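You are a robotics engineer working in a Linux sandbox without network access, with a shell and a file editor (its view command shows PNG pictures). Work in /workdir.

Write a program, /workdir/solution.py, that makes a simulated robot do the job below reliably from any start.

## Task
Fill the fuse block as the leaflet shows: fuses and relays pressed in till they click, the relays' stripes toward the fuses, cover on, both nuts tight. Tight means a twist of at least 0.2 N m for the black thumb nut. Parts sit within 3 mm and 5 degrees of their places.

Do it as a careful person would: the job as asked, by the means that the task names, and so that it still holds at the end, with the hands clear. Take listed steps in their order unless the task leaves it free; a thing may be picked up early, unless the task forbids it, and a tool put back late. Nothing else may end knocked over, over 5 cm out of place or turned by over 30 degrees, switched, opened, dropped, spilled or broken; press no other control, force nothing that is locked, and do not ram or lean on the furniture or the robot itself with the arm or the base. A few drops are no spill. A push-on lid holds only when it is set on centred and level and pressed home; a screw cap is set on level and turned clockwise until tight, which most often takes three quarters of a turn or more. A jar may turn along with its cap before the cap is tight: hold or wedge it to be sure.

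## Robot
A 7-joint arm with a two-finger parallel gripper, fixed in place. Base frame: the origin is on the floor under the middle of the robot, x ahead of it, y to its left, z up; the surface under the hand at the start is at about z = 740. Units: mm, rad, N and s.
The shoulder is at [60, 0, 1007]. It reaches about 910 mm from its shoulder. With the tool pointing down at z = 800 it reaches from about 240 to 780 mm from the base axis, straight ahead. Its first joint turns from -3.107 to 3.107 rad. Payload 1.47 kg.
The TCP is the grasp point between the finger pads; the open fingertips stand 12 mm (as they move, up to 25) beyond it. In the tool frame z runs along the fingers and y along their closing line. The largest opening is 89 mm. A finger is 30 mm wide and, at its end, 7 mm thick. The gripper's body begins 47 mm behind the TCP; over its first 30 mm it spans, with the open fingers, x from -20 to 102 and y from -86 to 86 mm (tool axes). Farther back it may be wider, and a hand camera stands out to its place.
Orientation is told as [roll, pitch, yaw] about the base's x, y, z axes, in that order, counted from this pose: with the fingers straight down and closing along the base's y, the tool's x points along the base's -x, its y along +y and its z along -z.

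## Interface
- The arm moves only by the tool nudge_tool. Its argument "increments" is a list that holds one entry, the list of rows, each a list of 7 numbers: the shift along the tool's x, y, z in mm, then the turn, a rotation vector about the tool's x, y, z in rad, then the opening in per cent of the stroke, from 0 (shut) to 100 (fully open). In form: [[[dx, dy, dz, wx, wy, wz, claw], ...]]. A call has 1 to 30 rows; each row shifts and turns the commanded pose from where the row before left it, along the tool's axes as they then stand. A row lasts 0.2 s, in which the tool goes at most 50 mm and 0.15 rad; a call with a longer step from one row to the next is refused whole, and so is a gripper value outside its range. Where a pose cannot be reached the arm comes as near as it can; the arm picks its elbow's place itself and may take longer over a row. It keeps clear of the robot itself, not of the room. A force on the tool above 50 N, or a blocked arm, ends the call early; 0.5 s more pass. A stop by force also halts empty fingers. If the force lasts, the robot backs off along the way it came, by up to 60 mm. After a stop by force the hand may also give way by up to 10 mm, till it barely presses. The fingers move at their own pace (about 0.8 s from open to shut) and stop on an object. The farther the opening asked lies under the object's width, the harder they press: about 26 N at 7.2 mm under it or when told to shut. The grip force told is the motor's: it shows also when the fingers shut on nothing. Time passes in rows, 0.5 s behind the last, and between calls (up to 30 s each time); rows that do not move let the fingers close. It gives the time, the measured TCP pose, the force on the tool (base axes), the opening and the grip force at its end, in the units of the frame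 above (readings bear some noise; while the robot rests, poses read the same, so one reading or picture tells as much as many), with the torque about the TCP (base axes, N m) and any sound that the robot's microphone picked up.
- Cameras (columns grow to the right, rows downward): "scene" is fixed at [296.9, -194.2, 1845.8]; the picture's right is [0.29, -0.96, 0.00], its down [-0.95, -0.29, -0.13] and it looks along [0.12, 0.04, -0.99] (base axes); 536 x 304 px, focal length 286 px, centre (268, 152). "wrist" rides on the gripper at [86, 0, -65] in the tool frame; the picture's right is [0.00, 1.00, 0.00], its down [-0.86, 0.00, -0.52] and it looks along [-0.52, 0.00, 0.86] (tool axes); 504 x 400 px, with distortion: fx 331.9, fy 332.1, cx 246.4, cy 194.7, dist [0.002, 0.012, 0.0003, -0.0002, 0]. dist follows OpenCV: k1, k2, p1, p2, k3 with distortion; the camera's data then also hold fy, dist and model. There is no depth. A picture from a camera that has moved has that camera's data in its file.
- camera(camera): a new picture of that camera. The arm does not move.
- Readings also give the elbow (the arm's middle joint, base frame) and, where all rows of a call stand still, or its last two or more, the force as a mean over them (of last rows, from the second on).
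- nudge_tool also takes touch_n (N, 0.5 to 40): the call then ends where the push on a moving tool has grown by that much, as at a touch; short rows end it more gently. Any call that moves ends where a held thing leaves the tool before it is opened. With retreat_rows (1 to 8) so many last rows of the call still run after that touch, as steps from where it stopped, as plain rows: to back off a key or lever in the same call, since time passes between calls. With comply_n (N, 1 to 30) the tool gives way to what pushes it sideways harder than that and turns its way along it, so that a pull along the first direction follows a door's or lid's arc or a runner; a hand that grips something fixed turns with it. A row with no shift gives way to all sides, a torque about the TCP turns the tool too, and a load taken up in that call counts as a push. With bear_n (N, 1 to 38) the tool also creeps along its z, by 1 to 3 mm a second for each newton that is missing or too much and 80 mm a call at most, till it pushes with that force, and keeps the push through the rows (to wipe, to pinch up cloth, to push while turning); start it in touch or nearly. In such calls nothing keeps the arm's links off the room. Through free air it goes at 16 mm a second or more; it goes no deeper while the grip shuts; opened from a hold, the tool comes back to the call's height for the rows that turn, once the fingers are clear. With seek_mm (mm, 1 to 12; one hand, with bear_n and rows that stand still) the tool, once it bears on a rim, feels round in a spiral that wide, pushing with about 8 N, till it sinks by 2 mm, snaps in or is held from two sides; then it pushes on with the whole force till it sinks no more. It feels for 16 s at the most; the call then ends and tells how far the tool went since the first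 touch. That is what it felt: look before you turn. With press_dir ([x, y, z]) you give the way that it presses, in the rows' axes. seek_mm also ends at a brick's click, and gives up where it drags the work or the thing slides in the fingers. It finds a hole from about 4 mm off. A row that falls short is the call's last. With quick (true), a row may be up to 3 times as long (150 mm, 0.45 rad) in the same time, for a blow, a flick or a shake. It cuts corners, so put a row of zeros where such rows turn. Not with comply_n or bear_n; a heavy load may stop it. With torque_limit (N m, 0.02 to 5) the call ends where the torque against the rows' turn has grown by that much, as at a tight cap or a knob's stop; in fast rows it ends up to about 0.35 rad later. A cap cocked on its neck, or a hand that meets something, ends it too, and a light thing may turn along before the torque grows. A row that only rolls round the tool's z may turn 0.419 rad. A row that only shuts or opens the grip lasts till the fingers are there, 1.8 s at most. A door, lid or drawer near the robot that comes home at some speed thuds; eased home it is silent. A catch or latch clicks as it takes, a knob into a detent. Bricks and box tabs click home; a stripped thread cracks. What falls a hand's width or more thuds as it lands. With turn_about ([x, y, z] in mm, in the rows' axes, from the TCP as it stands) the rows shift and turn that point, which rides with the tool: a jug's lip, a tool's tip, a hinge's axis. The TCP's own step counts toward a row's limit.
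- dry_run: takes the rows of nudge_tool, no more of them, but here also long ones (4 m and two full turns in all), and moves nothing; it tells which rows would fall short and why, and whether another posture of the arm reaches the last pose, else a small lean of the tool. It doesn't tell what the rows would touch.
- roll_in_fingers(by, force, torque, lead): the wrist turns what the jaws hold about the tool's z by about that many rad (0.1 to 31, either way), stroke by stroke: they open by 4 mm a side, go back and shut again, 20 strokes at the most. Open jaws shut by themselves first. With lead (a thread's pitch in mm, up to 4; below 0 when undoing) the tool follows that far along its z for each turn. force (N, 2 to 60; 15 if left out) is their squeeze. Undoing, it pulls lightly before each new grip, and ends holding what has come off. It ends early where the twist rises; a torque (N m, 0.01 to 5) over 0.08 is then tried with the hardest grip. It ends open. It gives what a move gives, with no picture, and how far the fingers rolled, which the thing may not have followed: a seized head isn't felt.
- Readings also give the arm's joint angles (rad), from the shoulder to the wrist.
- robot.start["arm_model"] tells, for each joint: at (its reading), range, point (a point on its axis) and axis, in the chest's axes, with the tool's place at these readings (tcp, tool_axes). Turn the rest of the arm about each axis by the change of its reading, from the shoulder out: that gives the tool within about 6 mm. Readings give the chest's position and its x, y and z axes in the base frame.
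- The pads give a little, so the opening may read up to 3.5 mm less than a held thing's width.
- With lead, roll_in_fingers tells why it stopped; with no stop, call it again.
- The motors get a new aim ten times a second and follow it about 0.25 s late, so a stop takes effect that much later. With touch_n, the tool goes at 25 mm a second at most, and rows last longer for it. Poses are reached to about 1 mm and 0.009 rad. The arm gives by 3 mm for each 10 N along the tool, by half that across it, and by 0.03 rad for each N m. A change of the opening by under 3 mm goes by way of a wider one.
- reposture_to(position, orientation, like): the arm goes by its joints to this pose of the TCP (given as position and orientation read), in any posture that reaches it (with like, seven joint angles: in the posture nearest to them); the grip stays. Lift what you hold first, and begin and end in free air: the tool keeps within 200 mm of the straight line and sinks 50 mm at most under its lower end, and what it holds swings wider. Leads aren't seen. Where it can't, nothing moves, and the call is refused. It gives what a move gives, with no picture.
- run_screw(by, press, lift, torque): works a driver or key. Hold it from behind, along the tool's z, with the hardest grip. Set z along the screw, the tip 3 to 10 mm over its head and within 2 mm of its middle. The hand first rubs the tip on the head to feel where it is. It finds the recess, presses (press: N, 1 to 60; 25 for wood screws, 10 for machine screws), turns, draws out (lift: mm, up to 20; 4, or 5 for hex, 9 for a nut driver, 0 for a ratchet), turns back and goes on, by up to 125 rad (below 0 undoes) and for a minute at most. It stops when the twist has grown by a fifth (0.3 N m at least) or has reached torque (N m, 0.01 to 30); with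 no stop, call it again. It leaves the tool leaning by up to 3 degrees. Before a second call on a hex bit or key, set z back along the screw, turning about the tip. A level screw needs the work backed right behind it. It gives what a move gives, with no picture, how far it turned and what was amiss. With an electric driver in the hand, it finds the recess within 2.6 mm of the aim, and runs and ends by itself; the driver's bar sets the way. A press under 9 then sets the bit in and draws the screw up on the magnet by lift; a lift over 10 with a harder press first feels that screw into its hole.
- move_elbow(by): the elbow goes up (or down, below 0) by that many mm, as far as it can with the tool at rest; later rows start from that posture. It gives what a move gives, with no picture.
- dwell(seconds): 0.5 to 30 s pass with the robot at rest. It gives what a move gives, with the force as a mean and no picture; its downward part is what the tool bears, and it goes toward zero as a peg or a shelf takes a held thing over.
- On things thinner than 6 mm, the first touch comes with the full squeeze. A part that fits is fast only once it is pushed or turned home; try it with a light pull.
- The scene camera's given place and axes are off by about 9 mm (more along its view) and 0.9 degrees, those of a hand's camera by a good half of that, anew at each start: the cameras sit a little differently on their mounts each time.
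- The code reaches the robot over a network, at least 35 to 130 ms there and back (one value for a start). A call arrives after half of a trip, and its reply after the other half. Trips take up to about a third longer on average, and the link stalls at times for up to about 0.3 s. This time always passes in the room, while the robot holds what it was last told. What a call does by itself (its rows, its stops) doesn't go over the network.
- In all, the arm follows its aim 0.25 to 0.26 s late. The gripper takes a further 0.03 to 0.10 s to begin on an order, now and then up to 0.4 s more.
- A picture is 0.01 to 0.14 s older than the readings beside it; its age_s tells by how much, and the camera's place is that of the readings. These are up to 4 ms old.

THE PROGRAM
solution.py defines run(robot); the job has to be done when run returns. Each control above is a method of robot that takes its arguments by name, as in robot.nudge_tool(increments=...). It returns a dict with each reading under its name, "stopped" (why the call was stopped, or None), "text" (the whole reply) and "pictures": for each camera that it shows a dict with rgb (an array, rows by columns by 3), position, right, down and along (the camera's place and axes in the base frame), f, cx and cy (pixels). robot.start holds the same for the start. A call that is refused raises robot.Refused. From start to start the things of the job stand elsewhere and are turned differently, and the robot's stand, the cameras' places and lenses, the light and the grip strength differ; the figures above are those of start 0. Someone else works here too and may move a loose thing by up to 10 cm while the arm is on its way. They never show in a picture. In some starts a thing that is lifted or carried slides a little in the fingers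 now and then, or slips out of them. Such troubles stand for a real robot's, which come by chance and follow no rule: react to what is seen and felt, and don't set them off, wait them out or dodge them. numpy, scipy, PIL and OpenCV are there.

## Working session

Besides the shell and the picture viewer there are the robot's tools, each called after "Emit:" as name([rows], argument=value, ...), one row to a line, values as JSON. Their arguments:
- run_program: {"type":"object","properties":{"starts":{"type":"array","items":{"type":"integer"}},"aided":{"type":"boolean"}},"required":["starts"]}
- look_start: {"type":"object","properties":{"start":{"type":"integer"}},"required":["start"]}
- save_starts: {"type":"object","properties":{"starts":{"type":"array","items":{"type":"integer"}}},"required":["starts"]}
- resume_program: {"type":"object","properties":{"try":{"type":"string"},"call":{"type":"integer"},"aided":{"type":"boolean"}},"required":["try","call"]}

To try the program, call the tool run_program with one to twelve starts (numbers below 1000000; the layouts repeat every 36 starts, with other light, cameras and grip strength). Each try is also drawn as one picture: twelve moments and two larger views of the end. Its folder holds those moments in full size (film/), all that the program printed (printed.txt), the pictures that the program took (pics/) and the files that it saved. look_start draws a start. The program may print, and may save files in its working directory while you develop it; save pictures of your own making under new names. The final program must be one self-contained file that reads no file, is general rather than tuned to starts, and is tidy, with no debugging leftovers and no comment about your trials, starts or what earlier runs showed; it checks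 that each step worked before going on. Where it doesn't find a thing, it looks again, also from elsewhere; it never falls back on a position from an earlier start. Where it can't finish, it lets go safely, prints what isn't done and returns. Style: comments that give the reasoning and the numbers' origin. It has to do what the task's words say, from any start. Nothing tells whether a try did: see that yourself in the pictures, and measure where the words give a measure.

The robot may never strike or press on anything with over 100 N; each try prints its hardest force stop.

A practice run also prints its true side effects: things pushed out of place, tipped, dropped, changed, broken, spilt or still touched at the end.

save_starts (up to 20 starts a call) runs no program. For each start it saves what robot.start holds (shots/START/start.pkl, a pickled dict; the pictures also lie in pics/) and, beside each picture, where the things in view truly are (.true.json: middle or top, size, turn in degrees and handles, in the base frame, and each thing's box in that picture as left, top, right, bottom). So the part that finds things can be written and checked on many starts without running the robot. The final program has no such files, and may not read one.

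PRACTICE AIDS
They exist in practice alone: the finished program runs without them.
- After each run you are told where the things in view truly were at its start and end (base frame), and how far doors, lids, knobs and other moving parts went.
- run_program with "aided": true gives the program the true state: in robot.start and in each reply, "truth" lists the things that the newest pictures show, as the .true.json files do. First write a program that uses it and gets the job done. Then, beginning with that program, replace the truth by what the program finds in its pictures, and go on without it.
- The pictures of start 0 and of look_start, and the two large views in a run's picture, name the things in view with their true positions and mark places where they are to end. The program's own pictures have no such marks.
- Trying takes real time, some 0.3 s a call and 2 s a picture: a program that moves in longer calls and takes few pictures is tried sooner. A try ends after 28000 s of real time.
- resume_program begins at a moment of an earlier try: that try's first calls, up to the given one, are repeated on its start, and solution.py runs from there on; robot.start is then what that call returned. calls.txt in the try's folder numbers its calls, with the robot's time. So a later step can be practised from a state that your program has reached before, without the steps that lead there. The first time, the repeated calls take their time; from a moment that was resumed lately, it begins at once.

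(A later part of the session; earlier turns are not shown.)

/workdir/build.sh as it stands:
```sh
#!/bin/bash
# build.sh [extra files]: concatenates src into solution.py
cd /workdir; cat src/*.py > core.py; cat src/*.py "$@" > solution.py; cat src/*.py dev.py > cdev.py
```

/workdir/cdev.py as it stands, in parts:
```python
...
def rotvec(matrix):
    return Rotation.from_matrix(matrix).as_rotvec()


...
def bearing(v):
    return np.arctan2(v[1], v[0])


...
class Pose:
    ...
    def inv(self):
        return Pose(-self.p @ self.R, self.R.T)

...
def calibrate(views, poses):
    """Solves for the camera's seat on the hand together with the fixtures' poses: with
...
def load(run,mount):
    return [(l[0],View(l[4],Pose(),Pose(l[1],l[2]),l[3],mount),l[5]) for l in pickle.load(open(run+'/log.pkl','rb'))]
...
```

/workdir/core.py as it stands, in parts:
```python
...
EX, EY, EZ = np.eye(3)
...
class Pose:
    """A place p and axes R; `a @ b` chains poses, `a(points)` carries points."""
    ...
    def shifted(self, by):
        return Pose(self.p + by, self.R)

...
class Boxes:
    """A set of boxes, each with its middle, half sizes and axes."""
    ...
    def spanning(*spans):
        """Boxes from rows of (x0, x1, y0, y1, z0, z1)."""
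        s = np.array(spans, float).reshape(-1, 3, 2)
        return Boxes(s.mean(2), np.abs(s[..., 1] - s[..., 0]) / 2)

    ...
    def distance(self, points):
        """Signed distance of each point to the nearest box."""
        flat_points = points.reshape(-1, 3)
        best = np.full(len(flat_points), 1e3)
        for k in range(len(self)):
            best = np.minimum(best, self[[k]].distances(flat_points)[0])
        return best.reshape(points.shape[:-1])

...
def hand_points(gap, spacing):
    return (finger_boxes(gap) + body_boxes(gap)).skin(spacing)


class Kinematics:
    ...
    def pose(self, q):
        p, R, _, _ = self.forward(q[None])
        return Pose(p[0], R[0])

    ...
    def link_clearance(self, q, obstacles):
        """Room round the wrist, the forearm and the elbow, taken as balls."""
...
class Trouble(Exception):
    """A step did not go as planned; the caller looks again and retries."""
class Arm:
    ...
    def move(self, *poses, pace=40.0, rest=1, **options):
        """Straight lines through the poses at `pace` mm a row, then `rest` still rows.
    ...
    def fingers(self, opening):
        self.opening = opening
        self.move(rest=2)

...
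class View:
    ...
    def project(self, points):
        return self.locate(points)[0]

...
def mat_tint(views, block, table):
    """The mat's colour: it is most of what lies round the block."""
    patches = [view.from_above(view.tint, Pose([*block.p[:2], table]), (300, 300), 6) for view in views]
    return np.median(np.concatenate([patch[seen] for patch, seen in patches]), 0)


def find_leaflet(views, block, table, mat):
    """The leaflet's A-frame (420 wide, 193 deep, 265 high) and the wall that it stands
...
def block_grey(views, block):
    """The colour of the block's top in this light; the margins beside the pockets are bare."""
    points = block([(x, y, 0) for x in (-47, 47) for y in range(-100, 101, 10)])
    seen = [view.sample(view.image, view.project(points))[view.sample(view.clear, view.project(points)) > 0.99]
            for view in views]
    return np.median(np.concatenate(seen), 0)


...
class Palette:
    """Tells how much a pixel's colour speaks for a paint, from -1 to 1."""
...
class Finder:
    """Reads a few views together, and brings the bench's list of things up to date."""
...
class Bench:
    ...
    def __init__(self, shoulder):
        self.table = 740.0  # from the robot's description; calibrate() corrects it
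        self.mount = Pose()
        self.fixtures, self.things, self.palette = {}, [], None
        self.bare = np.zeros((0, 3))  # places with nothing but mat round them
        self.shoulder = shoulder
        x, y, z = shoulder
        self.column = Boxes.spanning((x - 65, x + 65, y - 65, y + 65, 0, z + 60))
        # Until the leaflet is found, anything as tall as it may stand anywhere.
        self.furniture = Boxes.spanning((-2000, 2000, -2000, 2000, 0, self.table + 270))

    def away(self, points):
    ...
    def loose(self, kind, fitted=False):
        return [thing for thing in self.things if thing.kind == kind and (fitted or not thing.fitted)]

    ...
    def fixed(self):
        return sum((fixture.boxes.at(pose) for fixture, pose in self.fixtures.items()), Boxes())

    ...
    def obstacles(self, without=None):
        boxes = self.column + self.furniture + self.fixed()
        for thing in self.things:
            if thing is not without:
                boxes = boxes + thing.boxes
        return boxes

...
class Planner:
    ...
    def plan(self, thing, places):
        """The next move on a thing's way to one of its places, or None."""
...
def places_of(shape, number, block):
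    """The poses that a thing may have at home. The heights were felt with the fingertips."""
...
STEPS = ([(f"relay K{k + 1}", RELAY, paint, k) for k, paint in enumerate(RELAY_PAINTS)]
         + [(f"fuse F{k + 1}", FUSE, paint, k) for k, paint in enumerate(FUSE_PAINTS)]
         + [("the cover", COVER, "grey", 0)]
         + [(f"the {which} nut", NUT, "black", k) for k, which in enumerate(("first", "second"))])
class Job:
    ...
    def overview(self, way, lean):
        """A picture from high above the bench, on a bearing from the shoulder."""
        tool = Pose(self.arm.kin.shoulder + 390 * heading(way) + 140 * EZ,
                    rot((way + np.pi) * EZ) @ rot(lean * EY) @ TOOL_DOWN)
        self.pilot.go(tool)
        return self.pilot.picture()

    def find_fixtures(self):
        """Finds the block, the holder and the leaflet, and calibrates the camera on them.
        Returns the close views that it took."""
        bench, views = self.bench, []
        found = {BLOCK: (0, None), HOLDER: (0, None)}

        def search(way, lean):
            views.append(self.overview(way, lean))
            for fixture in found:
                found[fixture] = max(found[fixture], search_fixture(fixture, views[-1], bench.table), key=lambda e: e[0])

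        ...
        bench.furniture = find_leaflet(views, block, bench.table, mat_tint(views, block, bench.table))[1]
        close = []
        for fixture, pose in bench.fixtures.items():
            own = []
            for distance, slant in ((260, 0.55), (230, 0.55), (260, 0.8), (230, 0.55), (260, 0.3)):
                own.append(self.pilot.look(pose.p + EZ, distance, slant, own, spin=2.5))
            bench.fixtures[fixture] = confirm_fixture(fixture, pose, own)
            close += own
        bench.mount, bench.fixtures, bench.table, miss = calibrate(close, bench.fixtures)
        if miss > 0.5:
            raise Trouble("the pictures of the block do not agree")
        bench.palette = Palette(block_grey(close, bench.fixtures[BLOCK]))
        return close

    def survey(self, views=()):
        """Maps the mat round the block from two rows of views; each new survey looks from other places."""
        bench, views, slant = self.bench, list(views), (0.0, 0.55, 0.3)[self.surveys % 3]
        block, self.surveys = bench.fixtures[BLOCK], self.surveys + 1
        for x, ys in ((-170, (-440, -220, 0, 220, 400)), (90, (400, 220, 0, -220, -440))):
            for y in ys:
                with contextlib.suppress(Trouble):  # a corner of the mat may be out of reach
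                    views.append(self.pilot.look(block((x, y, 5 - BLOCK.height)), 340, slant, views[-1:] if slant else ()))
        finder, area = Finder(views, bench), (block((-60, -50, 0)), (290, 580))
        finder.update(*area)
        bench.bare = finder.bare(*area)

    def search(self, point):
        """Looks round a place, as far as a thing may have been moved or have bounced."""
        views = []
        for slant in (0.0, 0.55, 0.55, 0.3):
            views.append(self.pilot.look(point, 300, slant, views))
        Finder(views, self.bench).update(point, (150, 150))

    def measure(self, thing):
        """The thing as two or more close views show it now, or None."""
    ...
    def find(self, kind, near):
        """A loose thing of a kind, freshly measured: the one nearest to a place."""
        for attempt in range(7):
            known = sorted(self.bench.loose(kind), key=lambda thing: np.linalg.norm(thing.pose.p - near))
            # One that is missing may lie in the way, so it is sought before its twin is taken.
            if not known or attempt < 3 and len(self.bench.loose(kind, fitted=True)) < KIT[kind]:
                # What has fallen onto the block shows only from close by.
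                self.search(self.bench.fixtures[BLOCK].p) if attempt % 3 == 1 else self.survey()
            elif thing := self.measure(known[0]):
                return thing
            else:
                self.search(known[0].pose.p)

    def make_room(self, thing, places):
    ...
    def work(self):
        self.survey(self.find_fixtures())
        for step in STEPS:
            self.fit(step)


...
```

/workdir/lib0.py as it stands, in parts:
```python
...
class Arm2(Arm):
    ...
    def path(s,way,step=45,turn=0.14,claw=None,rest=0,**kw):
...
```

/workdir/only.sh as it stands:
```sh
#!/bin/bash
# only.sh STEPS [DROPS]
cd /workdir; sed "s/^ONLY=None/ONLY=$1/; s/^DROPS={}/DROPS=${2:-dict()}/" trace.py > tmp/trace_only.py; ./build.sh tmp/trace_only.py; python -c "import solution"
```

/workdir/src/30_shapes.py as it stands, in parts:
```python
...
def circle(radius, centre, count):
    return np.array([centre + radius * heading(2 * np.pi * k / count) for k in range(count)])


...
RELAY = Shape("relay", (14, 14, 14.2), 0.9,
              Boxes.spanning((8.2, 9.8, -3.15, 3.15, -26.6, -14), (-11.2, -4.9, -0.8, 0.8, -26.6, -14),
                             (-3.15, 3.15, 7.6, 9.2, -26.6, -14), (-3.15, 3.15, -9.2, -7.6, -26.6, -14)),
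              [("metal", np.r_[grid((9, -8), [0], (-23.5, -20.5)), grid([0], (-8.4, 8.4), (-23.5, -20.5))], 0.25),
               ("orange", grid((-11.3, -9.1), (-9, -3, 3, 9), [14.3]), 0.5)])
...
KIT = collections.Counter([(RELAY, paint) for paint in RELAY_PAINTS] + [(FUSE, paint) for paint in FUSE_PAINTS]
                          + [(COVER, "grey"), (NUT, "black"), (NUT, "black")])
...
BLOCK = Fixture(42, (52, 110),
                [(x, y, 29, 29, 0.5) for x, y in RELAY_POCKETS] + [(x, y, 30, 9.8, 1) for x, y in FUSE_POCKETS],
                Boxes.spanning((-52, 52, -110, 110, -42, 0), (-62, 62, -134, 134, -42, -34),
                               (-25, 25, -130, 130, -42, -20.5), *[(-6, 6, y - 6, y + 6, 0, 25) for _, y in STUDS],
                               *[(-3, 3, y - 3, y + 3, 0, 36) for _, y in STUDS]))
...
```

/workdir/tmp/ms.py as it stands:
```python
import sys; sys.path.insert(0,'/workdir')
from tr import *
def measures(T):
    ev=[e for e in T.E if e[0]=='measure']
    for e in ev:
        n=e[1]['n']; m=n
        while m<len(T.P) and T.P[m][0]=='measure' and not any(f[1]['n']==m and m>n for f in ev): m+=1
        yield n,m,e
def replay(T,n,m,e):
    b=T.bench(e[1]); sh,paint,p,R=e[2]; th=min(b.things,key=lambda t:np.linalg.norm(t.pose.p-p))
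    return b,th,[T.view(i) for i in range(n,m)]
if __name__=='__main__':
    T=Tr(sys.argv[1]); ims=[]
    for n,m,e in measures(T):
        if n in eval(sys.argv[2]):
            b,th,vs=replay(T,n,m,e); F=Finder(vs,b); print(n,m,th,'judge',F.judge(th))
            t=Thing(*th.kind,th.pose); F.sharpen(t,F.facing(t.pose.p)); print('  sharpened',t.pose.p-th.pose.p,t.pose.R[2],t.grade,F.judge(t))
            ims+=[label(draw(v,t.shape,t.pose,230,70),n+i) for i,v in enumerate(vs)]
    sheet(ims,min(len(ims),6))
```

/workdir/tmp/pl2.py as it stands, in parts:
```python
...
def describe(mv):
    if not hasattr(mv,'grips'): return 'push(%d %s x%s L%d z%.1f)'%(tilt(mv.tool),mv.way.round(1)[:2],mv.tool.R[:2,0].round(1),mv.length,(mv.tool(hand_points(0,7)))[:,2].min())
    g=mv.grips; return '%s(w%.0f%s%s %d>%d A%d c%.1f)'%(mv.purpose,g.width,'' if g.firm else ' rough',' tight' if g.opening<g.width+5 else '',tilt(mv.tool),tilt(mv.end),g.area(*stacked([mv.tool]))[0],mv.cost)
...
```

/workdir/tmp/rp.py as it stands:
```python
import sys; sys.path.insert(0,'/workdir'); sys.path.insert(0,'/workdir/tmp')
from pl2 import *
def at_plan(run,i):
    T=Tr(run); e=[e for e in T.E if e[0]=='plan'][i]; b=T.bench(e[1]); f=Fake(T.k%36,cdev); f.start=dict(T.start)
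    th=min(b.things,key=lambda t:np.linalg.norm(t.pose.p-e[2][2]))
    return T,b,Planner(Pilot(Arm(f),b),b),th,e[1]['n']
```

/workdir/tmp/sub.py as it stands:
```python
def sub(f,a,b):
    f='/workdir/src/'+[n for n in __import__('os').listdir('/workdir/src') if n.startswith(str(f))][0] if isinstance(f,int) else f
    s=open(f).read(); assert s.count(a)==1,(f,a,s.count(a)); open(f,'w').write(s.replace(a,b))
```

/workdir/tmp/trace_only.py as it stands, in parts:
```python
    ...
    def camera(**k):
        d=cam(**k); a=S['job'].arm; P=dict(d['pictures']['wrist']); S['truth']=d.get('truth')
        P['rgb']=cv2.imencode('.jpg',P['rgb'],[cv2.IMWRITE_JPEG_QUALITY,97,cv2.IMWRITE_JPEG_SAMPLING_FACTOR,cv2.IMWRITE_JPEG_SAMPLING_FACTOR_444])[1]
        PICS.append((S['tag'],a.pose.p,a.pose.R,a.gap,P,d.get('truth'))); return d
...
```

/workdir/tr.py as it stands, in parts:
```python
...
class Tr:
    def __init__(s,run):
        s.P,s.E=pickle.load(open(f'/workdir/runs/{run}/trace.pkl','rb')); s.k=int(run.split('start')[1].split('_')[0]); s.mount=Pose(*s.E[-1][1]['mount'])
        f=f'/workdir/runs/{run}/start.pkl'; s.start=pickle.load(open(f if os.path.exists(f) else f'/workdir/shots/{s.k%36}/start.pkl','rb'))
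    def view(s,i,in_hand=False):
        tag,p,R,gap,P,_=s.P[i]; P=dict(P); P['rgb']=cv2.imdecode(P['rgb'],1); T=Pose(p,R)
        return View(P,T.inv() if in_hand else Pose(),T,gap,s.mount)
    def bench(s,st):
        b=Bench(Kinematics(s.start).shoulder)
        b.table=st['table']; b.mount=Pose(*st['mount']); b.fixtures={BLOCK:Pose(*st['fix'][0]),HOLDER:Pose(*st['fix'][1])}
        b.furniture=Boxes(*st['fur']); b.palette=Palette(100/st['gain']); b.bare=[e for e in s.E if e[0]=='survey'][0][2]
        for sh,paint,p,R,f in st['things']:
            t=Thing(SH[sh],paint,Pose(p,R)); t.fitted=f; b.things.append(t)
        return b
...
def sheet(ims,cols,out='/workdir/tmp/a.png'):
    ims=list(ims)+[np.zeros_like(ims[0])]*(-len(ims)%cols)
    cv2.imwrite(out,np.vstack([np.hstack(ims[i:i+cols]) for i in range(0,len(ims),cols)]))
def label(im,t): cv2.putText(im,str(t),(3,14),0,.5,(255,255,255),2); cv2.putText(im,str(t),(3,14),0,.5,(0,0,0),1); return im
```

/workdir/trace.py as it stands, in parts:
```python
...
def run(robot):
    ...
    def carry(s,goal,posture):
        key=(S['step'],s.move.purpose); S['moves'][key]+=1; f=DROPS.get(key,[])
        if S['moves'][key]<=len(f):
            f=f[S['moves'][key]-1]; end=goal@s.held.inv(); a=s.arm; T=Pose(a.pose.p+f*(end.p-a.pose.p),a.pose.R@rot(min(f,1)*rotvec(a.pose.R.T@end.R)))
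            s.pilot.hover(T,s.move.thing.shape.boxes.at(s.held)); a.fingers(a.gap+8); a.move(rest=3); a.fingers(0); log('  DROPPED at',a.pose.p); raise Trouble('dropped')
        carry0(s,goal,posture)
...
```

```bash
cd /workdir && cat > tmp/z.py <<'E'
from ms import *
import cdev
ls0=cdev.least_squares
def ls(f,x,args=(),**k):
    r=ls0(f,x,args=args,**k); i=0; o=[]
    for m in args[0]:
        n=len(m[2]); o.append('%d:%.2f'%(n,np.median(np.abs(r.fun[i:i+n])) if n else 0)); i+=n
    C=np.linalg.inv(r.jac.T@r.jac); last[:]=[o,r.x.round(1),(np.sqrt(np.diag(C))*.2).round(2)]
    return r
cdev.least_squares=ls; last=[]
for run in ('027_start57','026_start56'):
    T=Tr(run); e=[e for e in T.E if e[0]=='survey'][0]; b=T.bench(e[1]); k=[p[0] for p in T.P].index('survey')
    vs=[T.view(i) for i in range(k-10,k)]
    m,pl,tb,miss=calibrate(vs,b.fixtures); print(m.p,np.degrees(rotvec(m.R)),tb,miss); print(*last,sep='\n')
    print([ (v.camera.R[:,2].round(1).tolist(), round(np.degrees(bearing(v.camera.R[:,0])))) for v in vs])
    vs=[T.view(i) for i in range(k-10,k+10)]
    m,pl,tb,miss=calibrate(vs,b.fixtures); print(m.p,np.degrees(rotvec(m.R)),tb,miss); print(*last,sep='\n')
E
python tmp/z.py
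```

```text
[-3.86  1.    0.76] [ 0.42  0.25 -0.01] 740.5759127354979 0.15631537272110782
['206:0.19', '207:0.10', '207:0.22', '208:0.11', '206:0.28', '12:0.51', '39:0.21', '23:0.13', '38:0.16', '45:0.13', '43:0.08', '192:0.13', '192:0.17', '192:0.33', '192:0.11', '192:0.13']
[-3.9  1.   0.8  2.2  1.3 -0.  -0.  -0.   0.  -0.4  0.   0.  -0.4]
[0.05 0.03 0.02 0.03 0.06 0.09 0.01 0.01 0.01 0.04 0.01 0.01 0.04]
[([-0.5, -0.0, -0.9], -87), ([0.4, -0.3, -0.9], 34), ([-0.0, 0.7, -0.7], -7), ([0.3, 0.4, -0.9], 153), ([-0.1, -0.3, -1.0], -167), ([-0.2, -0.5, -0.9], -116), ([0.2, 0.5, -0.9], 164), ([-0.6, 0.3, -0.7], -116), ([0.2, -0.5, -0.9], 4), ([-0.0, 0.3, -1.0], -36)]
[-3.65  0.86  0.93] [0.39 0.21 0.19] 740.552725512404 0.1590899164407774
['206:0.23', '207:0.10', '207:0.22', '208:0.15', '206:0.24', '12:0.42', '47:0.52', '32:0.30', '48:0.10', '192:0.12', '35:0.16', '25:0.21', '204:0.16', '29:0.23', '60:0.22', '53:0.21', '60:0.19', '192:0.11', '192:0.17', '192:0.42', '192:0.15', '192:0.13', '144:0.17', '187:0.09', '30:0.09', '37:0.10', '156:0.13', '104:0.11']
[-3.6  0.9  0.9  2.   1.1  1.  -0.   0.   0.  -0.8 -0.   0.1 -0.8]
[0.02 0.02 0.02 0.02 0.02 0.01 0.01 0.01 0.01 0.02 0.01 0.01 0.01]
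[-1.46  5.16 -8.66] [ 0.27 -0.36 -0.18] 740.5432303561646 0.2403659480608524
['208:0.30', '204:0.27', '199:0.34', '202:0.16', '205:0.18', '109:0.37', '107:0.42', '6:0.20', '98:0.19', '172:0.56', '21:0.16', '9:0.34', '192:0.23', '192:0.19', '192:0.15', '192:0.15', '192:0.19']
[-1.5  5.2 -8.7  1.4 -1.9 -0.9  0.  -0.   0.   0.   0.   0.   0. ]
[0.03 0.04 0.03 0.04 0.03 0.03 0.01 0.01 0.01 0.02 0.01 0.01 0.02]
[([-0.5, -0.2, -0.9], -67), ([0.2, 0.5, -0.9], 173), ([0.3, -0.7, -0.7], -146), ([0.5, -0.2, -0.9], 54), ([-0.2, 0.2, -1.0], 14), ([-0.3, 0.4, -0.9], -95), ([-0.0, -0.5, -0.9], -15), ([0.5, 0.5, -0.7], 145), ([-0.5, -0.5, -0.7], -135), ([0.3, -0.0, -1.0], -135)]
[-1.58  5.29 -8.64] [ 0.3  -0.33 -0.19] 740.5352786593354 0.22237188781992906
['208:0.31', '205:0.26', '200:0.35', '202:0.16', '205:0.17', '108:0.43', '106:0.44', '6:0.16', '43:0.20', '133:0.16', '85:0.18', '47:0.17', '195:0.14', '65:0.21', '98:0.21', '172:0.56', '23:0.16', '9:0.20', '192:0.22', '192:0.19', '192:0.16', '192:0.15', '192:0.20', '92:0.26', '158:0.16', '49:0.20', '17:0.20', '180:0.21', '104:0.17']
[-1.6  5.3 -8.6  1.6 -1.7 -1.  -0.  -0.  -0.   0.1 -0.   0.   0. ]
[0.02 0.03 0.02 0.03 0.02 0.01 0.01 0.01 0.01 0.02 0.01 0.01 0.01]
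```

```bash
cd /workdir && cat > tmp/z.py <<'E'
from ms import *
import glob,os
for r in sorted(glob.glob('/workdir/runs/02[1567]*')):
    if not os.path.exists(r+'/trace.pkl'): continue
    T=Tr(r.split('/')[-1]); e=[e for e in T.E if e[0]=='survey'][0]; b=T.bench(e[1]); k=[p[0] for p in T.P].index('survey'); n=e[1]['n']; o=[]
    o.append((np.degrees(rotvec(b.mount.R))[2],np.degrees(bearing(b.fixtures[BLOCK].R[:,0]))))
    for idx in (range(0,k),range(k-10,n)):
        m,pl,tb,miss=calibrate([T.view(i) for i in idx],b.fixtures)
        o.append((np.degrees(rotvec(m.R))[2],np.degrees(bearing(pl[BLOCK].R[:,0])),miss))
    print(r[-7:],[np.round(a,2).tolist() for a in o],flush=True)
E
python tmp/z.py
```

```text
start37 [[-0.56, -0.01], [-0.53, -0.04, 0.14], [-0.55, -0.02, 0.14]]
start39 [[0.0, -0.02], [-0.0, -0.01, 0.18], [0.01, -0.02, 0.17]]
start41 [[-0.32, -0.09], [-0.36, -0.05, 0.17], [-0.4, -0.0, 0.16]]
start42 [[0.32, 0.01], [0.33, -0.01, 0.17], [0.36, -0.03, 0.19]]
start44 [[-0.57, 0.02], [-0.56, 0.01, 0.14], [-0.52, -0.04, 0.15]]
start45 [[0.18, -0.01], [0.21, -0.04, 0.14], [0.18, -0.01, 0.15]]
start46 [[0.23, -0.06], [0.18, 0.02, 0.22], [0.2, -0.03, 0.22]]
start47 [[-0.15, 0.03], [-0.13, 0.01, 0.14], [-0.11, -0.02, 0.15]]
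start48 [[0.28, -0.07], [0.28, -0.06, 0.19], [0.23, -0.03, 0.19]]
start49 [[0.33, -0.05], [0.3, 0.0, 0.18], [0.34, -0.04, 0.17]]
start53 [[-0.2, -0.09], [-0.23, -0.05, 0.16], [-0.25, -0.04, 0.16]]
start54 [[-0.47, -0.06], [-0.52, 0.0, 0.16], [-0.48, -0.03, 0.16]]
start14 [[-0.05, -0.04], [-0.05, -0.01, 0.23], [-0.07, -0.01, 0.21]]
start37 [[-0.59, 0.03], [-0.54, -0.02, 0.15], [-0.55, -0.01, 0.15]]
start55 [[0.22, -0.02], [0.22, -0.02, 0.14], [0.23, -0.03, 0.14]]
start56 [[-0.18, -0.06], [-0.2, -0.05, 0.23], [-0.19, -0.03, 0.22]]
start57 [[-0.23, 0.45], [0.14, 0.05, 0.15], [0.19, -0.0, 0.16]]
```

```bash
cd /workdir && python - <<'E'
import sys; sys.path.insert(0,'tmp')
from sub import sub
sub(80,'''    def find_fixtures(self):
        """Finds the block, the holder and the leaflet, and calibrates the camera on them.
        Returns the close views that it took."""''','''    def find_fixtures(self, aside):
        """Finds the block, the holder and the leaflet, with the overviews turned `aside`,
        and calibrates the camera on them. Returns the close views that it took."""''')
sub(80,"views.append(self.overview(way, lean))","views.append(self.overview(way + aside, lean))")
sub(80,'''        bench.mount, bench.fixtures, bench.table, miss = calibrate(close, bench.fixtures)
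        if miss > 0.5:
            raise Trouble("the pictures of the block do not agree")
        bench.palette = Palette(block_grey(close, bench.fixtures[BLOCK]))
        return close

    def survey(self, views=()):
        """Maps the mat round the block from two rows of views; each new survey looks from other places."""
        bench, views, slant = self.bench, list(views), (0.0, 0.55, 0.3)[self.surveys % 3]
        block, self.surveys = bench.fixtures[BLOCK], self.surveys + 1
''','''        self.calibrate(close)
        bench.palette = Palette(block_grey(close, bench.fixtures[BLOCK]))
        return close

    def calibrate(self, views):
        bench = self.bench
        *solution, miss = calibrate(views, bench.fixtures)
        if miss > 0.5:  # a sound solution misses by about 0.2 pixels
            raise Trouble("the pictures of the block do not agree")
        bench.mount, bench.fixtures, bench.table = solution

    def survey(self, close=()):
        """Maps the mat round the block from two rows of views; each new survey looks from other places."""
        bench, views, slant = self.bench, list(close), (0.0, 0.55, 0.3)[self.surveys % 3]
        block, self.surveys = bench.fixtures[BLOCK], self.surveys + 1
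''')
sub(80,'''        finder, area = Finder(views, bench)''','''        if close:  # views with the fixtures off their middle tell the camera's roll from the fixtures' turn
            self.calibrate(views)
        finder, area = Finder(views, bench)''')
sub(80,'''        self.survey(self.find_fixtures())
        for step in STEPS:''','''        for aside in (0.0, 0.15, -0.15):
            try:
                self.survey(self.find_fixtures(aside))
                break
            except Trouble as trouble:
                print(f"First look: {trouble}")
                self.bench.forget()
        else:
            raise Trouble("the bench could not be made out")
        for step in STEPS:''')
sub(60,'''        self.table = 740.0  # from the robot's description; calibrate() corrects it
        self.mount = Pose()
        self.fixtures, self.things, self.palette = {}, [], None
        self.bare = np.zeros((0, 3))  # places with nothing but mat round them
        self.shoulder = shoulder
        x, y, z = shoulder
        self.column = Boxes.spanning((x - 65, x + 65, y - 65, y + 65, 0, z + 60))
        # Until the leaflet is found, anything as tall as it may stand anywhere.
        self.furniture = Boxes.spanning((-2000, 2000, -2000, 2000, 0, self.table + 270))
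''','''        self.table = 740.0  # from the robot's description; calibrate() corrects it
        self.mount = Pose()
        self.fixtures, self.things, self.palette = {}, [], None
        self.bare = np.zeros((0, 3))  # places with nothing but mat round them
        self.shoulder = shoulder
        x, y, z = shoulder
        self.column = Boxes.spanning((x - 65, x + 65, y - 65, y + 65, 0, z + 60))
        # Until the leaflet is found, anything as tall as it may stand anywhere.
        self.furniture = Boxes.spanning((-2000, 2000, -2000, 2000, 0, self.table + 270))
''')
sub(80,'''                self.bench.forget()
''','')
E
grep -n "furniture" src/*.py | cut -c1-150; python - <<'E'
import pickle,glob,sys
sys.path.insert(0,'/workdir'); sys.path.insert(0,'/workdir/tmp')
import numpy as np
for f in sorted(glob.glob('/workdir/shots/*/start.pkl'),key=lambda s:int(s.split('/')[-2])):
    s=pickle.load(open(f,'rb')); print(f.split('/')[-2],s['position'],s['chest position'],end=' | ')
E
```

```text
src/52_paint.py:72:        self.open &= view.cover(bench.furniture[:2].grown(3)) == 0  # the leaflet shows pictures of the parts
src/60_move.py:15:        self.furniture = Boxes.spanning((-2000, 2000, -2000, 2000, 0, self.table + 270))
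src/60_move.py:36:        boxes = self.column + self.furniture + self.fixed()
src/80_job.py:53:        bench.furniture = find_leaflet(views, block, bench.table, mat_tint(views, block, bench.table))[1]
0 [462.4, 22.0, 1029.9] [0.1, -0.0, 1007.0] | 1 [376.5, -301.1, 1114.2] [-0.2, 0.1, 1007.0] | 2 [158.2, 485.4, 1086.6] [-0.0, -0.1, 1007.1] | 3 [435.9, 308.3, 1048.1] [0.1, -0.1, 1007.0] | 4 [395.9, -129.2, 1049.2] [-0.2, -0.0, 1006.9] | 5 [485.0, -122.0, 1075.7] [-0.1, -0.0, 1007.0] | 6 [278.3, -238.8, 1068.7] [-0.0, 0.2, 1007.1] | 7 [390.3, -36.7, 1118.8] [0.0, -0.1, 1007.1] | 8 [412.7, -338.7, 1053.6] [0.1, 0.1, 1006.9] | 9 [242.7, -271.5, 1066.3] [-0.1, -0.1, 1007.1] | 10 [255.7, 260.0, 1059.1] [0.1, 0.0, 1007.0] | 11 [325.9, 152.0, 1122.0] [0.1, -0.0, 1006.9] | 12 [165.2, -349.2, 1116.2] [-0.0, 0.1, 1007.0] | 13 [385.1, 256.9, 1055.0] [0.2, 0.2, 1007.0] | 14 [109.9, -407.8, 1104.1] [0.0, 0.0, 1007.1] | 15 [286.9, 306.6, 1015.8] [-0.2, -0.0, 1007.0] | 16 [255.5, -247.8, 1052.2] [0.1, 0.0, 1006.9] | 17 [409.8, 342.4, 1044.1] [0.1, 0.0, 1007.0] | 18 [376.4, 280.5, 1064.6] [0.2, 0.2, 1007.1] | 19 [448.5, -112.7, 1036.9] [0.0, 0.1, 1007.0] | 20 [472.8, -16.1, 1103.8] [0.0, 0.1, 1006.8] | 21 [411.2, -260.1, 1065.5] [0.1, -0.1, 1006.9] | 22 [354.3, 200.5, 1106.3] [-0.1, -0.1, 1007.0] | 23 [400.9, -231.4, 1083.3] [-0.1, -0.0, 1007.1] | 24 [375.9, 379.6, 1083.0] [-0.1, 0.1, 1007.1] | 25 [379.7, 35.2, 1087.1] [-0.3, 0.1, 1006.8] | 26 [411.7, 48.9, 1038.3] [0.1, 0.1, 1007.0] | 27 [407.3, 23.3, 1063.8] [-0.1, -0.0, 1006.9] | 28 [347.7, 405.4, 1116.5] [0.0, 0.0, 1006.9] | 29 [393.7, 358.4, 1044.1] [-0.0, -0.0, 1006.9] | 30 [416.4, -201.7, 1020.5] [0.1, 0.1, 1007.0] | 31 [389.7, 41.1, 1082.3] [0.0, -0.0, 1007.1] | 32 [343.9, 117.5, 1122.5] [-0.1, 0.0, 1007.0] | 33 [415.4, 297.6, 1104.2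] [0.0, 0.1, 1007.1] | 34 [266.3, 254.8, 1020.7] [-0.1, 0.0, 1007.0] | 35 [409.8, -214.7, 1065.4] [0.1, -0.1, 1007.0] | 
```

```bash
cd /workdir && python - <<'E'
import sys; sys.path.insert(0,'tmp')
from sub import sub
sub(80,'''        for attempt in range(7):
            known = sorted(self.bench.loose(kind), key=lambda thing: np.linalg.norm(thing.pose.p - near))
            # One that is missing may lie in the way, so it is sought before its twin is taken.
            if not known or attempt < 3 and len(self.bench.loose(kind, fitted=True)) < KIT[kind]:
                # What has fallen onto the block shows only from close by.
                self.search(self.bench.fixtures[BLOCK].p) if attempt % 3 == 1 else self.survey()
            elif thing := self.measure(known[0]):
                return thing
            else:
                self.search(known[0].pose.p)
''','''        bench = self.bench
        for attempt in range(9):
            known = sorted(bench.loose(kind), key=lambda thing: np.linalg.norm(thing.pose.p - near))
            # One that is missing may lie in the way, so it is sought before its twin is taken.
            if known and (attempt > 3 or len(bench.loose(kind, fitted=True)) >= KIT[kind]):
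                if thing := self.measure(known[0]):
                    return thing
                self.search(known[0].pose.p)
            elif attempt % 3 == 2:  # what has fallen onto the block shows only from close by
                self.search(bench.fixtures[BLOCK].p)
            else:
                self.survey()
''')
sub('/workdir/trace.py',"a.fingers(a.gap+8); a.move(rest=3); a.fingers(0)","a.fingers(a.gap+8); a.move(a.pose.shifted(25*EZ),rest=2); a.fingers(0)")
E
./only.sh "[1,2,12,13,14]" "{('K2','place'):[.9],('K3','place'):[.97],('cover','place'):[.93],('nut','place'):[.5,.85]}"
```

```text
(no output)
```

Emit:
run_program(starts=[58], aided=true)

```text
start 58: the program ran to its end; ended at 1453 s after 792 calls; force stops 0; side effects: none; picture: runs/028_start58/film.png
truly, at the start (base frame, mm): clear cover middle [529.0, 355.0, 763.0], turned -108.0 degrees; black relay middle [443.0, -44.0, 760.0], turned -132.0 degrees; blue relay middle [431.0, -217.0, 754.0], turned 164.0 degrees; black relay middle [513.0, -432.0, 760.0], turned 168.0 degrees; white relay middle [670.0, -264.0, 760.0], turned -173.0 degrees; green blade fuse middle [502.0, -379.0, 744.0], turned -106.0 degrees; yellow blade fuse middle [808.0, -232.0, 744.0], turned 124.0 degrees; red blade fuse middle [364.0, -195.0, 744.0], turned 67.0 degrees; orange blade fuse middle [501.0, 7.0, 750.0], turned 0.0 degrees; blue blade fuse middle [396.0, -258.0, 744.0], turned -84.0 degrees; yellow blade fuse middle [392.0, -106.0, 744.0], turned -95.0 degrees; orange blade fuse middle [430.0, 31.0, 744.0], turned 10.0 degrees; green blade fuse middle [626.0, -110.0, 751.0], turned 90.0 degrees; black thumb nut middle [374.0, -37.0, 747.0], turned -31.0 degrees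; black thumb nut middle [676.0, 47.0, 747.0], turned -90.0 degrees
truly, at the end (base frame, mm): clear cover middle [570.0, 30.0, 805.0], turned 90.0 degrees; black relay middle [597.0, 9.0, 782.0], turned -90.0 degrees; blue relay middle [597.0, 51.0, 782.0], turned -90.0 degrees; black relay middle [513.0, -432.0, 760.0], turned 168.0 degrees; white relay middle [670.0, -264.0, 760.0], turned -173.0 degrees; green blade fuse middle [502.0, -379.0, 744.0], turned -106.0 degrees; yellow blade fuse middle [808.0, -232.0, 744.0], turned 124.0 degrees; red blade fuse middle [364.0, -195.0, 744.0], turned 67.0 degrees; orange blade fuse middle [501.0, 7.0, 750.0], turned 0.0 degrees; blue blade fuse middle [396.0, -258.0, 744.0], turned -84.0 degrees; yellow blade fuse middle [392.0, -106.0, 744.0], turned -95.0 degrees; orange blade fuse middle [430.0, 31.0, 744.0], turned 10.0 degrees; green blade fuse middle [626.0, -110.0, 751.0], turned 90.0 degrees; black thumb nut middle [570.0, 126.0, 817.0], turned -108.0 degrees; black thumb nut middle [570.0, -66.0, 817.0], turned 100.0 degrees
relay K2: dropped
relay K3: dropped
relay K3: something is in the hand's way
relay K3: the fingers do not get down far enough
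the cover: dropped
the first nut: dropped
the first nut: dropped
All parts clicked, the cover is on and both nuts are tight.
```

```bash
cd /workdir; cut -c1-160 runs/028_start58/trace.txt | grep -v -E "touch3.*free|roll 12|TROUBLE dropped|hold #[0-9]+  "
```

```text
  76 survey 
  76 == relay K2 t=102
  83  measure #23+2 blue relay [ 426.1 -215.5  754.3] d [-0.2  0.   0. ] zax -0.00 g0.78 
  84  plan table w28 -45>45 A437 c2.1 [ 396.9 -368.2  766.9]
  91   pick #26 hover 0.29/1.00 e [ 0.1 -0.9  0.9] gap 28.1 true-held [ 1.1  1.4 -1.4] tilt 90
  99     touch2 [-0.4 -0.4 -1.8]   
 106  measure #28+2 blue relay [ 397.3 -369.1  766.9] d [ 0.4 -0.9  0. ] zax 1.00 g0.96 
 106  plan place w28 0>0 A560 c0.3 [597.8  50.8 788.4]
 112   pick #31 hover 1.13/1.00 e [0.2 0.3 0.6] gap 27.9 true-held [ 0.8 -0.5 -0.9] tilt 1
 116   DROPPED at [576.3  12.9 867. ]
 116   recover gap 0.0 [576.3  12.9 867. ]
 122  measure #32+2 blue relay [576.3  10.7 809.3] d [ 0.2 -2.1 18.9] zax 1.00 g0.86 
 122  plan place w28 0>0 A560 c0.4 [597.8  50.8 788.4]
 128   pick #35 hover 0.88/1.00 e [-0.2 -0.4  0. ] gap 28.2 true-held [ 1.1  0.5 -0.5] tilt 0
 135     touch4 [ 0.8  0.7 10.9]   
 139     seek [-1.   0.4  5.5]    it sank and bears again, or is held from t
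 141     touch3 [-0.1  0.2  5.7]   
 142     touch27 [1.  0.4 0.2]  snap 
 143 == relay K3 t=248
 147  measure #37+2 black relay [443.7 -44.2 766.9] d [-0.3  0.   0. ] zax 1.00 g0.88 
 147  plan place w28 0>0 A280 c0.3 [597.8   8.8 788.4]
 153   pick #40 hover 1.11/1.00 e [ 0.5 -0.   0.6] gap 27.7 true-held [-0.8 -0.3 -0.9] tilt 1
 155   DROPPED at [592.9   6.7 876.3]
 155   recover gap 0.1 [592.9   6.7 876.3]
 161  measure #41+2 black relay LOST [592.5   6.7 790.3] {'black relay': -1}
 171 search [592.5   6.7 790.3] 
 176  measure #47+2 black relay [697.3  21.8 754.3] d [-0. -0.  0.] zax -1.00 g0.79 
 181  plan shove -43 [-0.4 -0.9  0. ] 30
 186     touch5 [-0.2  1.1 15.5]   
 186   TROUBLE something is in the hand's way
 186   recover gap 0.4 [730.9  87.9 784.1]
 191  measure #49+2 black relay [697.7  22.  754.5] d [0.4 0.2 0.2] zax -1.00 g0.89 
 196  plan shove 43 [-0.4 -0.9  0. ] 30
 201     touch3 [-0.3  0.3  3.4]   
 201   TROUBLE the fingers do not get down far enough
 201   recover gap 0.0 [729.8  95.5 774.3]
 207  measure #51+2 black relay [697.6  21.9 754.5] d [-0.  -0.1  0. ] zax -1.00 g0.86 
 211  plan shove 23 [-0.4 -0.9  0. ] 30
 216     touch8 [-12.1 -27.8  -0.2] free  
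 223  measure #53+2 black relay [691.2   4.  754.3] d [ 5.3 10.5 -0.2] zax -0.00 g0.73 
 223  plan table w28 45>-45 A212 c0.9 [364.8 311.8 766.9]
 229   pick #56 hover 0.76/1.00 e [ 0.1  0.1 -1. ] gap 28.2 true-held [ 0.3 -0.8 -0.1] tilt 90
 237     touch2 [-0.3  0.3 -0.5]   
 243  measure #58+2 black relay [365.6 312.  766.9] d [0.7 0.2 0. ] zax 1.00 g0.96 
 243  plan place w28 0>0 A560 c0.3 [597.8   8.8 788.4]
 250   pick #61 hover 0.77/1.00 e [ 0.2 -0.1 -0.4] gap 27.8 true-held [-0.1 -1.   0.1] tilt 0
 256     touch4 [-0.5 -0.5  8.6]   
 267     seek [-0.6 -0.3  3.4] free  
 270     touch3 [ 0.4 -0.6  4.1]   
 271     touch27 [ 1.3 -0.2  0.3]  snap 
 272 == the cover t=483
 277  measure #63+2 grey cover [529.8 355.  777.3] d [ 0.1 -0.1  0. ] zax 1.00 g0.93 
 277  plan place w14 0>0 A464 c0.3 [570.8  29.8 819.3]
 283   pick #66 hover 1.00/1.00 e [-0.9  0.4  0.5] gap 13.9 true-held [ 1.   0.3 -0.2] tilt 0
 286   DROPPED at [566.7  53.7 914.5]
 286   recover gap 0.0 [566.7  53.7 914.5]
 293  measure #67+2 grey cover [569.9  57.4 825.1] d [ 3.3  3.9 34.7] zax 1.00 g0.71 
 293  plan place w14 4>0 A435 c0.5 [570.8  29.8 819.3]
 300   pick #70 hover 0.14/1.00 e [-0.2 -0.1 -0.6] gap 14.0 true-held [ 0.8  0.2 -1.4] tilt 3
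 308     touch4 [ 0.3 -0.4  9.1]   
 322     seek [-1.   1.2 -2.1] free  
 324 == the first nut t=572
 328  measure #72+2 black nut [676.8  47.5 750.3] d [-0.4  0.   0. ] zax 1.00 g0.90 
 328  plan place w26 0>0 A208 c0.3 [570.8 125.8 820.3]
 334   pick #75 hover 0.00/0.00 e [-0.4 -0.4  0.1] gap 25.8 true-held [ 0.8 -0.3 -0.8] tilt 0
 337   DROPPED at [623.1  86.7 881.7]
 337   recover gap 0.0 [623.1  86.7 881.7]
 343  measure #76+2 black nut [662.4  86.6 753.1] d [38.9 -0.1 -3.2] zax 0.00 g0.82 
 346  plan shove 0 [-0.  1.  0.] 30
 351     touch8 [-0.5 30.4  1.3] free  
 356  measure #78+2 black nut [662.4 114.8 753.1] d [-0.  -2.8  0. ] zax -0.00 g0.79 
 360  plan shove -43 [-0.4 -0.9  0. ] 30
 367     touch8 [-12.5 -27.8  -0.9] free  
 373  measure #80+2 black nut [662.3 114.9 753.1] d [11.5 28.   0. ] zax -0.00 g0.89 
 376  plan shove 0 [-0.  1.  0.] 30
 381     touch8 [-0.2 29.4 -1. ] free  
 386  measure #82+2 black nut [662.8 142.3 753.1] d [ 0.5 -1.6  0. ] zax -0.01 g0.85 
 389  plan shove -43 [-0.4 -0.9  0. ] 30
 396     touch8 [-10.8 -27.6  -0.2] free  
 402  measure #84+2 black nut [662.7 142.4 753.1] d [11.3 27.6 -0. ] zax 0.00 g0.77 
 404  plan table w26 0>0 A209 c0.3 [436.8 223.8 753.1]
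 412   pick #87 hover 0.79/1.00 e [-0.5 -0.3  0.6] gap 25.4 true-held [-4.7 -0.8 -0.5] tilt 90
 419     touch2 [-0.9  0.9 -0.4]   
 426  measure #89+2 black nut [439.7 218.3 753.9] d [ 2.8 -5.5  0.7] zax 0.01 g0.73 
 426  plan table w26 -45>45 A121 c1.2 [436.8 223.8 750.3]
 433   pick #92 hover 0.68/1.00 e [-0.2 -0.3 -2.5] gap 25.3 true-held [ 0.5 -0.8 -0.1] tilt 90
 442     touch2 [0.8 0.  0.7]   
 448  measure #94+2 black nut [437.9 222.6 750.3] d [ 1.1 -1.2  0. ] zax 1.00 g0.92 
 450  plan place w26 0>0 A286 c0.3 [570.8 125.8 820.3]
 455   pick #97 hover 0.78/1.00 e [-0.2  1.3  0.5] gap 25.9 true-held [ 0.2 -0.  -0.8] tilt 1
 459   DROPPED at [551.7 141.  886.9]
 459   recover gap 0.0 [551.7 141.  886.9]
 464  measure #98+2 black nut LOST [551.4 140.7 769.8] {'black nut': -1}
 472 search [551.4 140.7 769.8] {'black nut': -1}
 501 survey 
 507  measure #114+2 black nut [375.2 -37.2 750.3] d [-0.1  0.4  0. ] zax 1.00 g0.96 
 509  plan place w26 0>0 A286 c0.7 [570.8 125.8 820.3]
 516   pick #117 hover 0.78/1.00 e [-0.3 -0.3 -0.2] gap 25.9 true-held [ 0.3 -1.3  0.2] tilt 0
 524     touch4 [-0.4 -0.4  6.3]   
 529     seek [-0.8 -0.4  5.3]    it sank and bears again, or is held from t
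 581     roll 9.372 None [0.1 0.1 0.7] 
 630     roll 4.555 the twist at the wrist rose to the torque asked for [-0.8 -0.1 -1.9] 
 632     touch3 [-0.4  0.3  0.3]   
 633 == the second nut t=1142
 637  measure #119+2 black nut [469.6 407.5 745.3] d [ 0.1 -0.   0. ] zax -1.00 g0.72 
 641  plan table w26 52>-38 A77 c1.3 [436.8 367.8 753.1]
 647     touch3 [-0.6 -0.5 -1.1]   
 649   pick #122 hover 0.79/1.00 e [-0.5 -0.4 -0.1] gap 25.3 true-held [1.4 0.6 0.5] tilt 180
 656     touch2 [0.3 0.2 0.7]   
 662  measure #124+2 black nut [436.3 367.8 753.1] d [-0.5 -0.1  0. ] zax -0.00 g0.74 
 663  plan table w26 52>-38 A136 c1.0 [436.8 367.8 750.3]
 668     touch3 [ 0.1 -0.7 -1.3]   
 670   pick #127 hover 0.76/1.00 e [-0.2  0.4 -0. ] gap 25.0 true-held [ 0.3 -0.3 -0.3] tilt 90
 678     touch2 [-0.5  0.1 -0.6]   
 683  measure #129+2 black nut [436.7 367.4 750.3] d [-0.1 -0.4  0. ] zax 1.00 g0.95 
 685  plan place w26 0>0 A286 c0.2 [570.9 -66.2 820.3]
 692   pick #132 hover 0.78/1.00 e [-0.8  0.3 -0.5] gap 25.3 true-held [ 1.  -0.3 -0.8] tilt 1
 702     touch4 [-0.6 -0.   5.8]   
 710     seek [-0.4  0.1  5.3]    it sank and bears again, or is held from t
 800     roll 1.85 the twist at the wrist rose to the torque asked for [-0.5 -0.2 -1.6] 
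 803     touch3 [-0.1  0.8  0.4]   
 804   recover gap 89.0 [570.5 -66.5 862.4]
 806 end t=1453 pics 135
```

```bash
cd /workdir; cat > tmp/y.py <<'E'
from rp import *
for i,short in ((4,15.5),(5,3.4)):
    T,b,P,th,n=at_plan('028_start58',i); P.shoved=[last] if i==5 else []
    mv=P.plan(th,places_of(RELAY,2,b.fixtures[BLOCK])); last=mv.tool; print(th,th.pose.p,describe(mv),mv.tool.p,mv.posture)
    tool=mv.tool.shifted(short*EZ); H=hand_points(0,5); pts=tool(H)
    for name,bx in [('leaflet',b.furniture),('fixed',b.fixed())]+[(str(t),t.boxes) for t in b.things]:
        d=bx.distance(pts)
        if d.min()<25: print('  ',name,d.min().round(1),'hand pt',H[d.argmin()].round(),pts[d.argmin()].round())
    print('   lowest',pts[:,2].min(), P.kin.link_clearance(mv.posture[None],b.obstacles()[1:]))
ims=[label(cv2.cvtColor(T.view(i).rgb,cv2.COLOR_RGB2BGR),i) for i in (47,48,49,50,51,52)]
sheet(ims,3)
E
python tmp/y.py
```

```text
black relay [697.28  21.77 754.33] push(-43 [-0.4 -0.9] x[0.1 0.9] L30 z742.4) [731.11  86.75 768.59] [ 0.18  0.75 -0.    1.7  -1.47  0.42 -0.08]
   leaflet 8.8 hand pt [15.  7. 24.] [753.  94. 766.]
   fixed 21.0 hand pt [ 16. -62. -73.] [640. 117. 795.]
   lowest 757.8524552145682 [67.69]
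black relay [697.68  22.01 754.53] push(43 [-0.4 -0.9] x[ 0.5 -0.6] L30 z742.3) [730.13  95.18 770.9 ] [ 0.19  0.75 -0.    1.7  -1.45  0.43  2.27]
   leaflet 5.1 hand pt [15. -7. 24.] [756.  84. 768.]
   fixed 15.3 hand pt [-39.  53. -80.] [629. 103. 796.]
   black nut 24.1 hand pt [-16.  62. -34.] [662.  69. 776.]
   lowest 745.7095213913385 [71.86]
```

View /workdir/tmp/a.png

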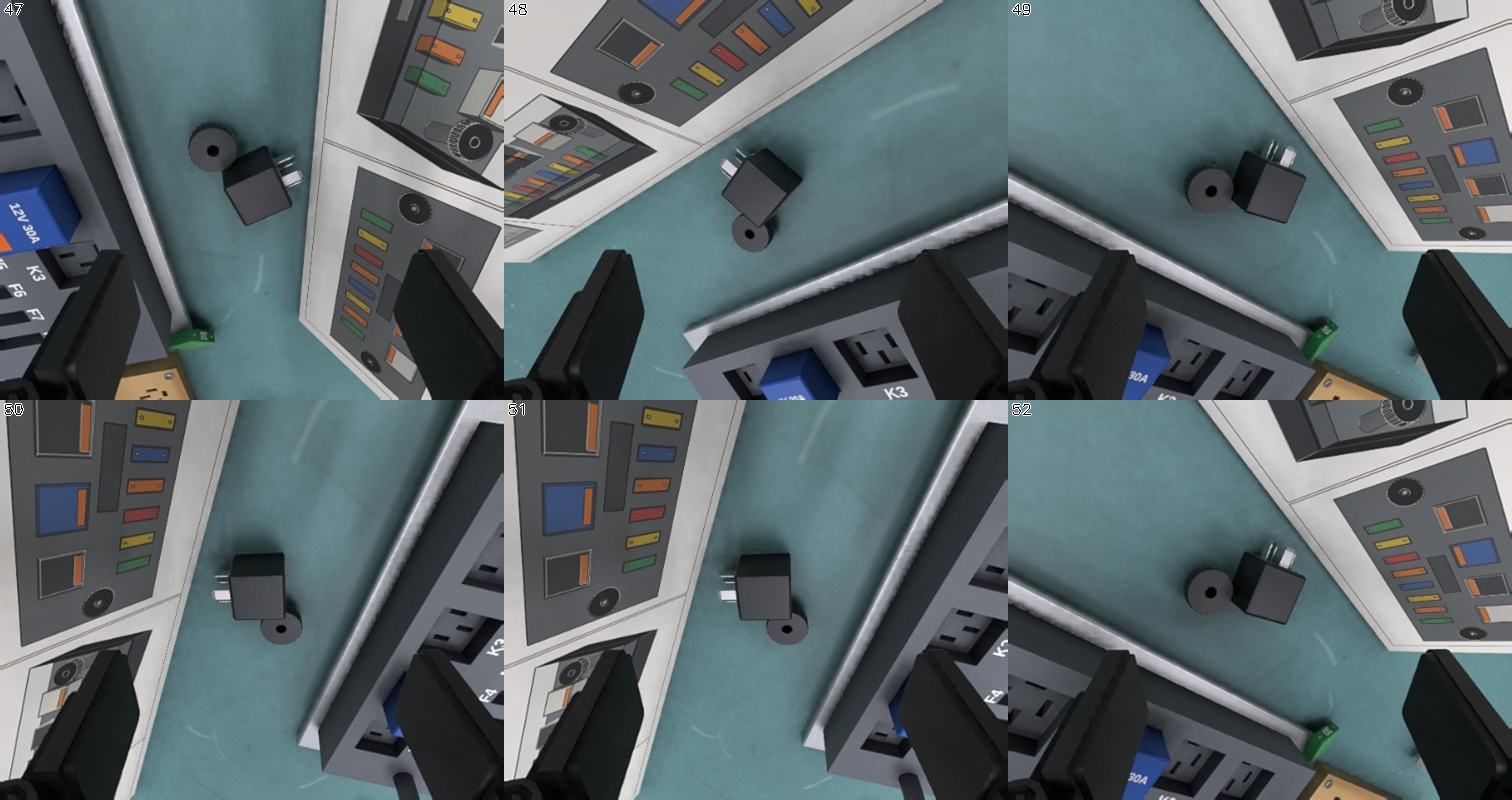

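```bash
cd /workdir && cat > tmp/z.py <<'E'
from ms import *
import glob,os
def foot(F): return F.c[1]-F.R[1][:,0]*148, F.R[1]
ims=[]
for r in sorted(glob.glob('/workdir/runs/02[15678]*')):
    if not os.path.exists(r+'/trace.pkl'): continue
    T=Tr(r.split('/')[-1]); e=[e for e in T.E if e[0]=='survey'][0]; b=T.bench(e[1]); k=[p[0] for p in T.P].index('survey'); n=e[1]['n']
    B=b.fixtures[BLOCK]; p0,R0=foot(b.furniture); o=[]
    for idx in (range(0,k-10),range(0,n),range(k-10,n)):
        vs=[T.view(i) for i in idx]; s,F=find_leaflet(vs,B,b.table,mat_tint(vs,B,b.table)); p,R=foot(F)
        o.append('%.2f %s %.0f'%(s,((p-p0)@R0)[:2].round(),np.degrees(bearing(R0.T@R[:,0]))))
    print(r[-7:],(p0-B.p)[:2].round(),round(np.degrees(bearing(R0[:,0]))),o,flush=True)
    if T.k==58:
        for i in (47,48,50):
            v=T.view(i); im=cv2.cvtColor(v.rgb,cv2.COLOR_RGB2BGR)
            for (pp,RR),col in (((p0,R0),(0,0,255)),((p,R),(0,255,0))):
                for px in v.project(np.r_[pp[:2],b.table]+np.outer(np.arange(-210,211,6),RR[:,1])): cv2.circle(im,tuple(int(a) for a in px),1,col,-1)
            ims.append(im)
sheet(ims,3)
E
python tmp/z.py
```

```text
start37 [161. -13.] -2 ['0.97 [ 1. -1.] 0', '0.95 [ 1. -1.] 0', '0.93 [ 1. -1.] 0']
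start39 [162.  97.] -8 ['0.96 [1. 4.] 0', '0.96 [1. 2.] 0', '0.96 [1. 2.] 0']
start41 [180. -33.] -4 ['0.97 [ 8. 10.] -0', '0.96 [ 8. 10.] -0', '0.94 [ 8. 10.] -0']
start42 [193.  90.] 2 ['0.97 [-2. -1.] 1', '0.97 [-2. -3.] 1', '0.95 [-2. -3.] 1']
start44 [182. -28.] 5 ['0.98 [0. 3.] 0', '0.96 [0. 5.] 0', '0.93 [0. 5.] 0']
start45 [151.  13.] 2 ['0.89 [1. 4.] -1', '0.92 [0. 5.] 0', '0.91 [-1.  6.] -1']
start46 [168.   0.] 2 ['0.97 [14.  5.] -1', '0.96 [14.  3.] -1', '0.95 [12.  1.] -1']
start47 [179. -63.] 2 ['0.96 [-1.  2.] 1', '0.96 [-2.  7.] -0', '0.95 [-2.  7.] -0']
start48 [178. 105.] 2 ['0.96 [-1. -4.] 0', '0.96 [-1. -2.] 0', '0.95 [-1. -0.] 0']
start49 [202.   3.] 0 ['0.98 [0. 1.] -1', '0.97 [0. 1.] -1', '0.95 [0. 1.] -1']
start53 [182. -51.] 3 ['0.96 [6. 0.] -1', '0.95 [6. 0.] -1', '0.94 [6. 0.] -1']
start54 [169.  88.] 0 ['0.97 [-4.  9.] 1', '0.97 [-4.  9.] 1', '0.95 [-4.  7.] 1']
start14 [186.  23.] -5 ['0.96 [ 2. -4.] -1', '0.96 [ 4. -2.] -0', '0.95 [ 4. -2.] -0']
start37 [162. -13.] -2 ['0.96 [-0. -0.] 1', '0.95 [-0. -0.] 1', '0.93 [-0. -0.] 1']
start55 [177. -29.] 0 ['0.95 [7. 1.] -1', '0.95 [ 7. -1.] -1', '0.94 [ 7. -1.] -1']
start56 [150. -47.] 3 ['0.97 [-1.  3.] 1', '0.95 [-1.  5.] 1', '0.93 [-1.  5.] 1']
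start57 [157. -35.] -3 ['0.95 [4. 0.] 0', '0.95 [4. 2.] 0', '0.94 [3. 5.] -1']
start58 [184.  62.] -6 ['0.97 [-11.   0.] 0', '0.97 [-11.   0.] 0', '0.96 [-11.   0.] 0']
```

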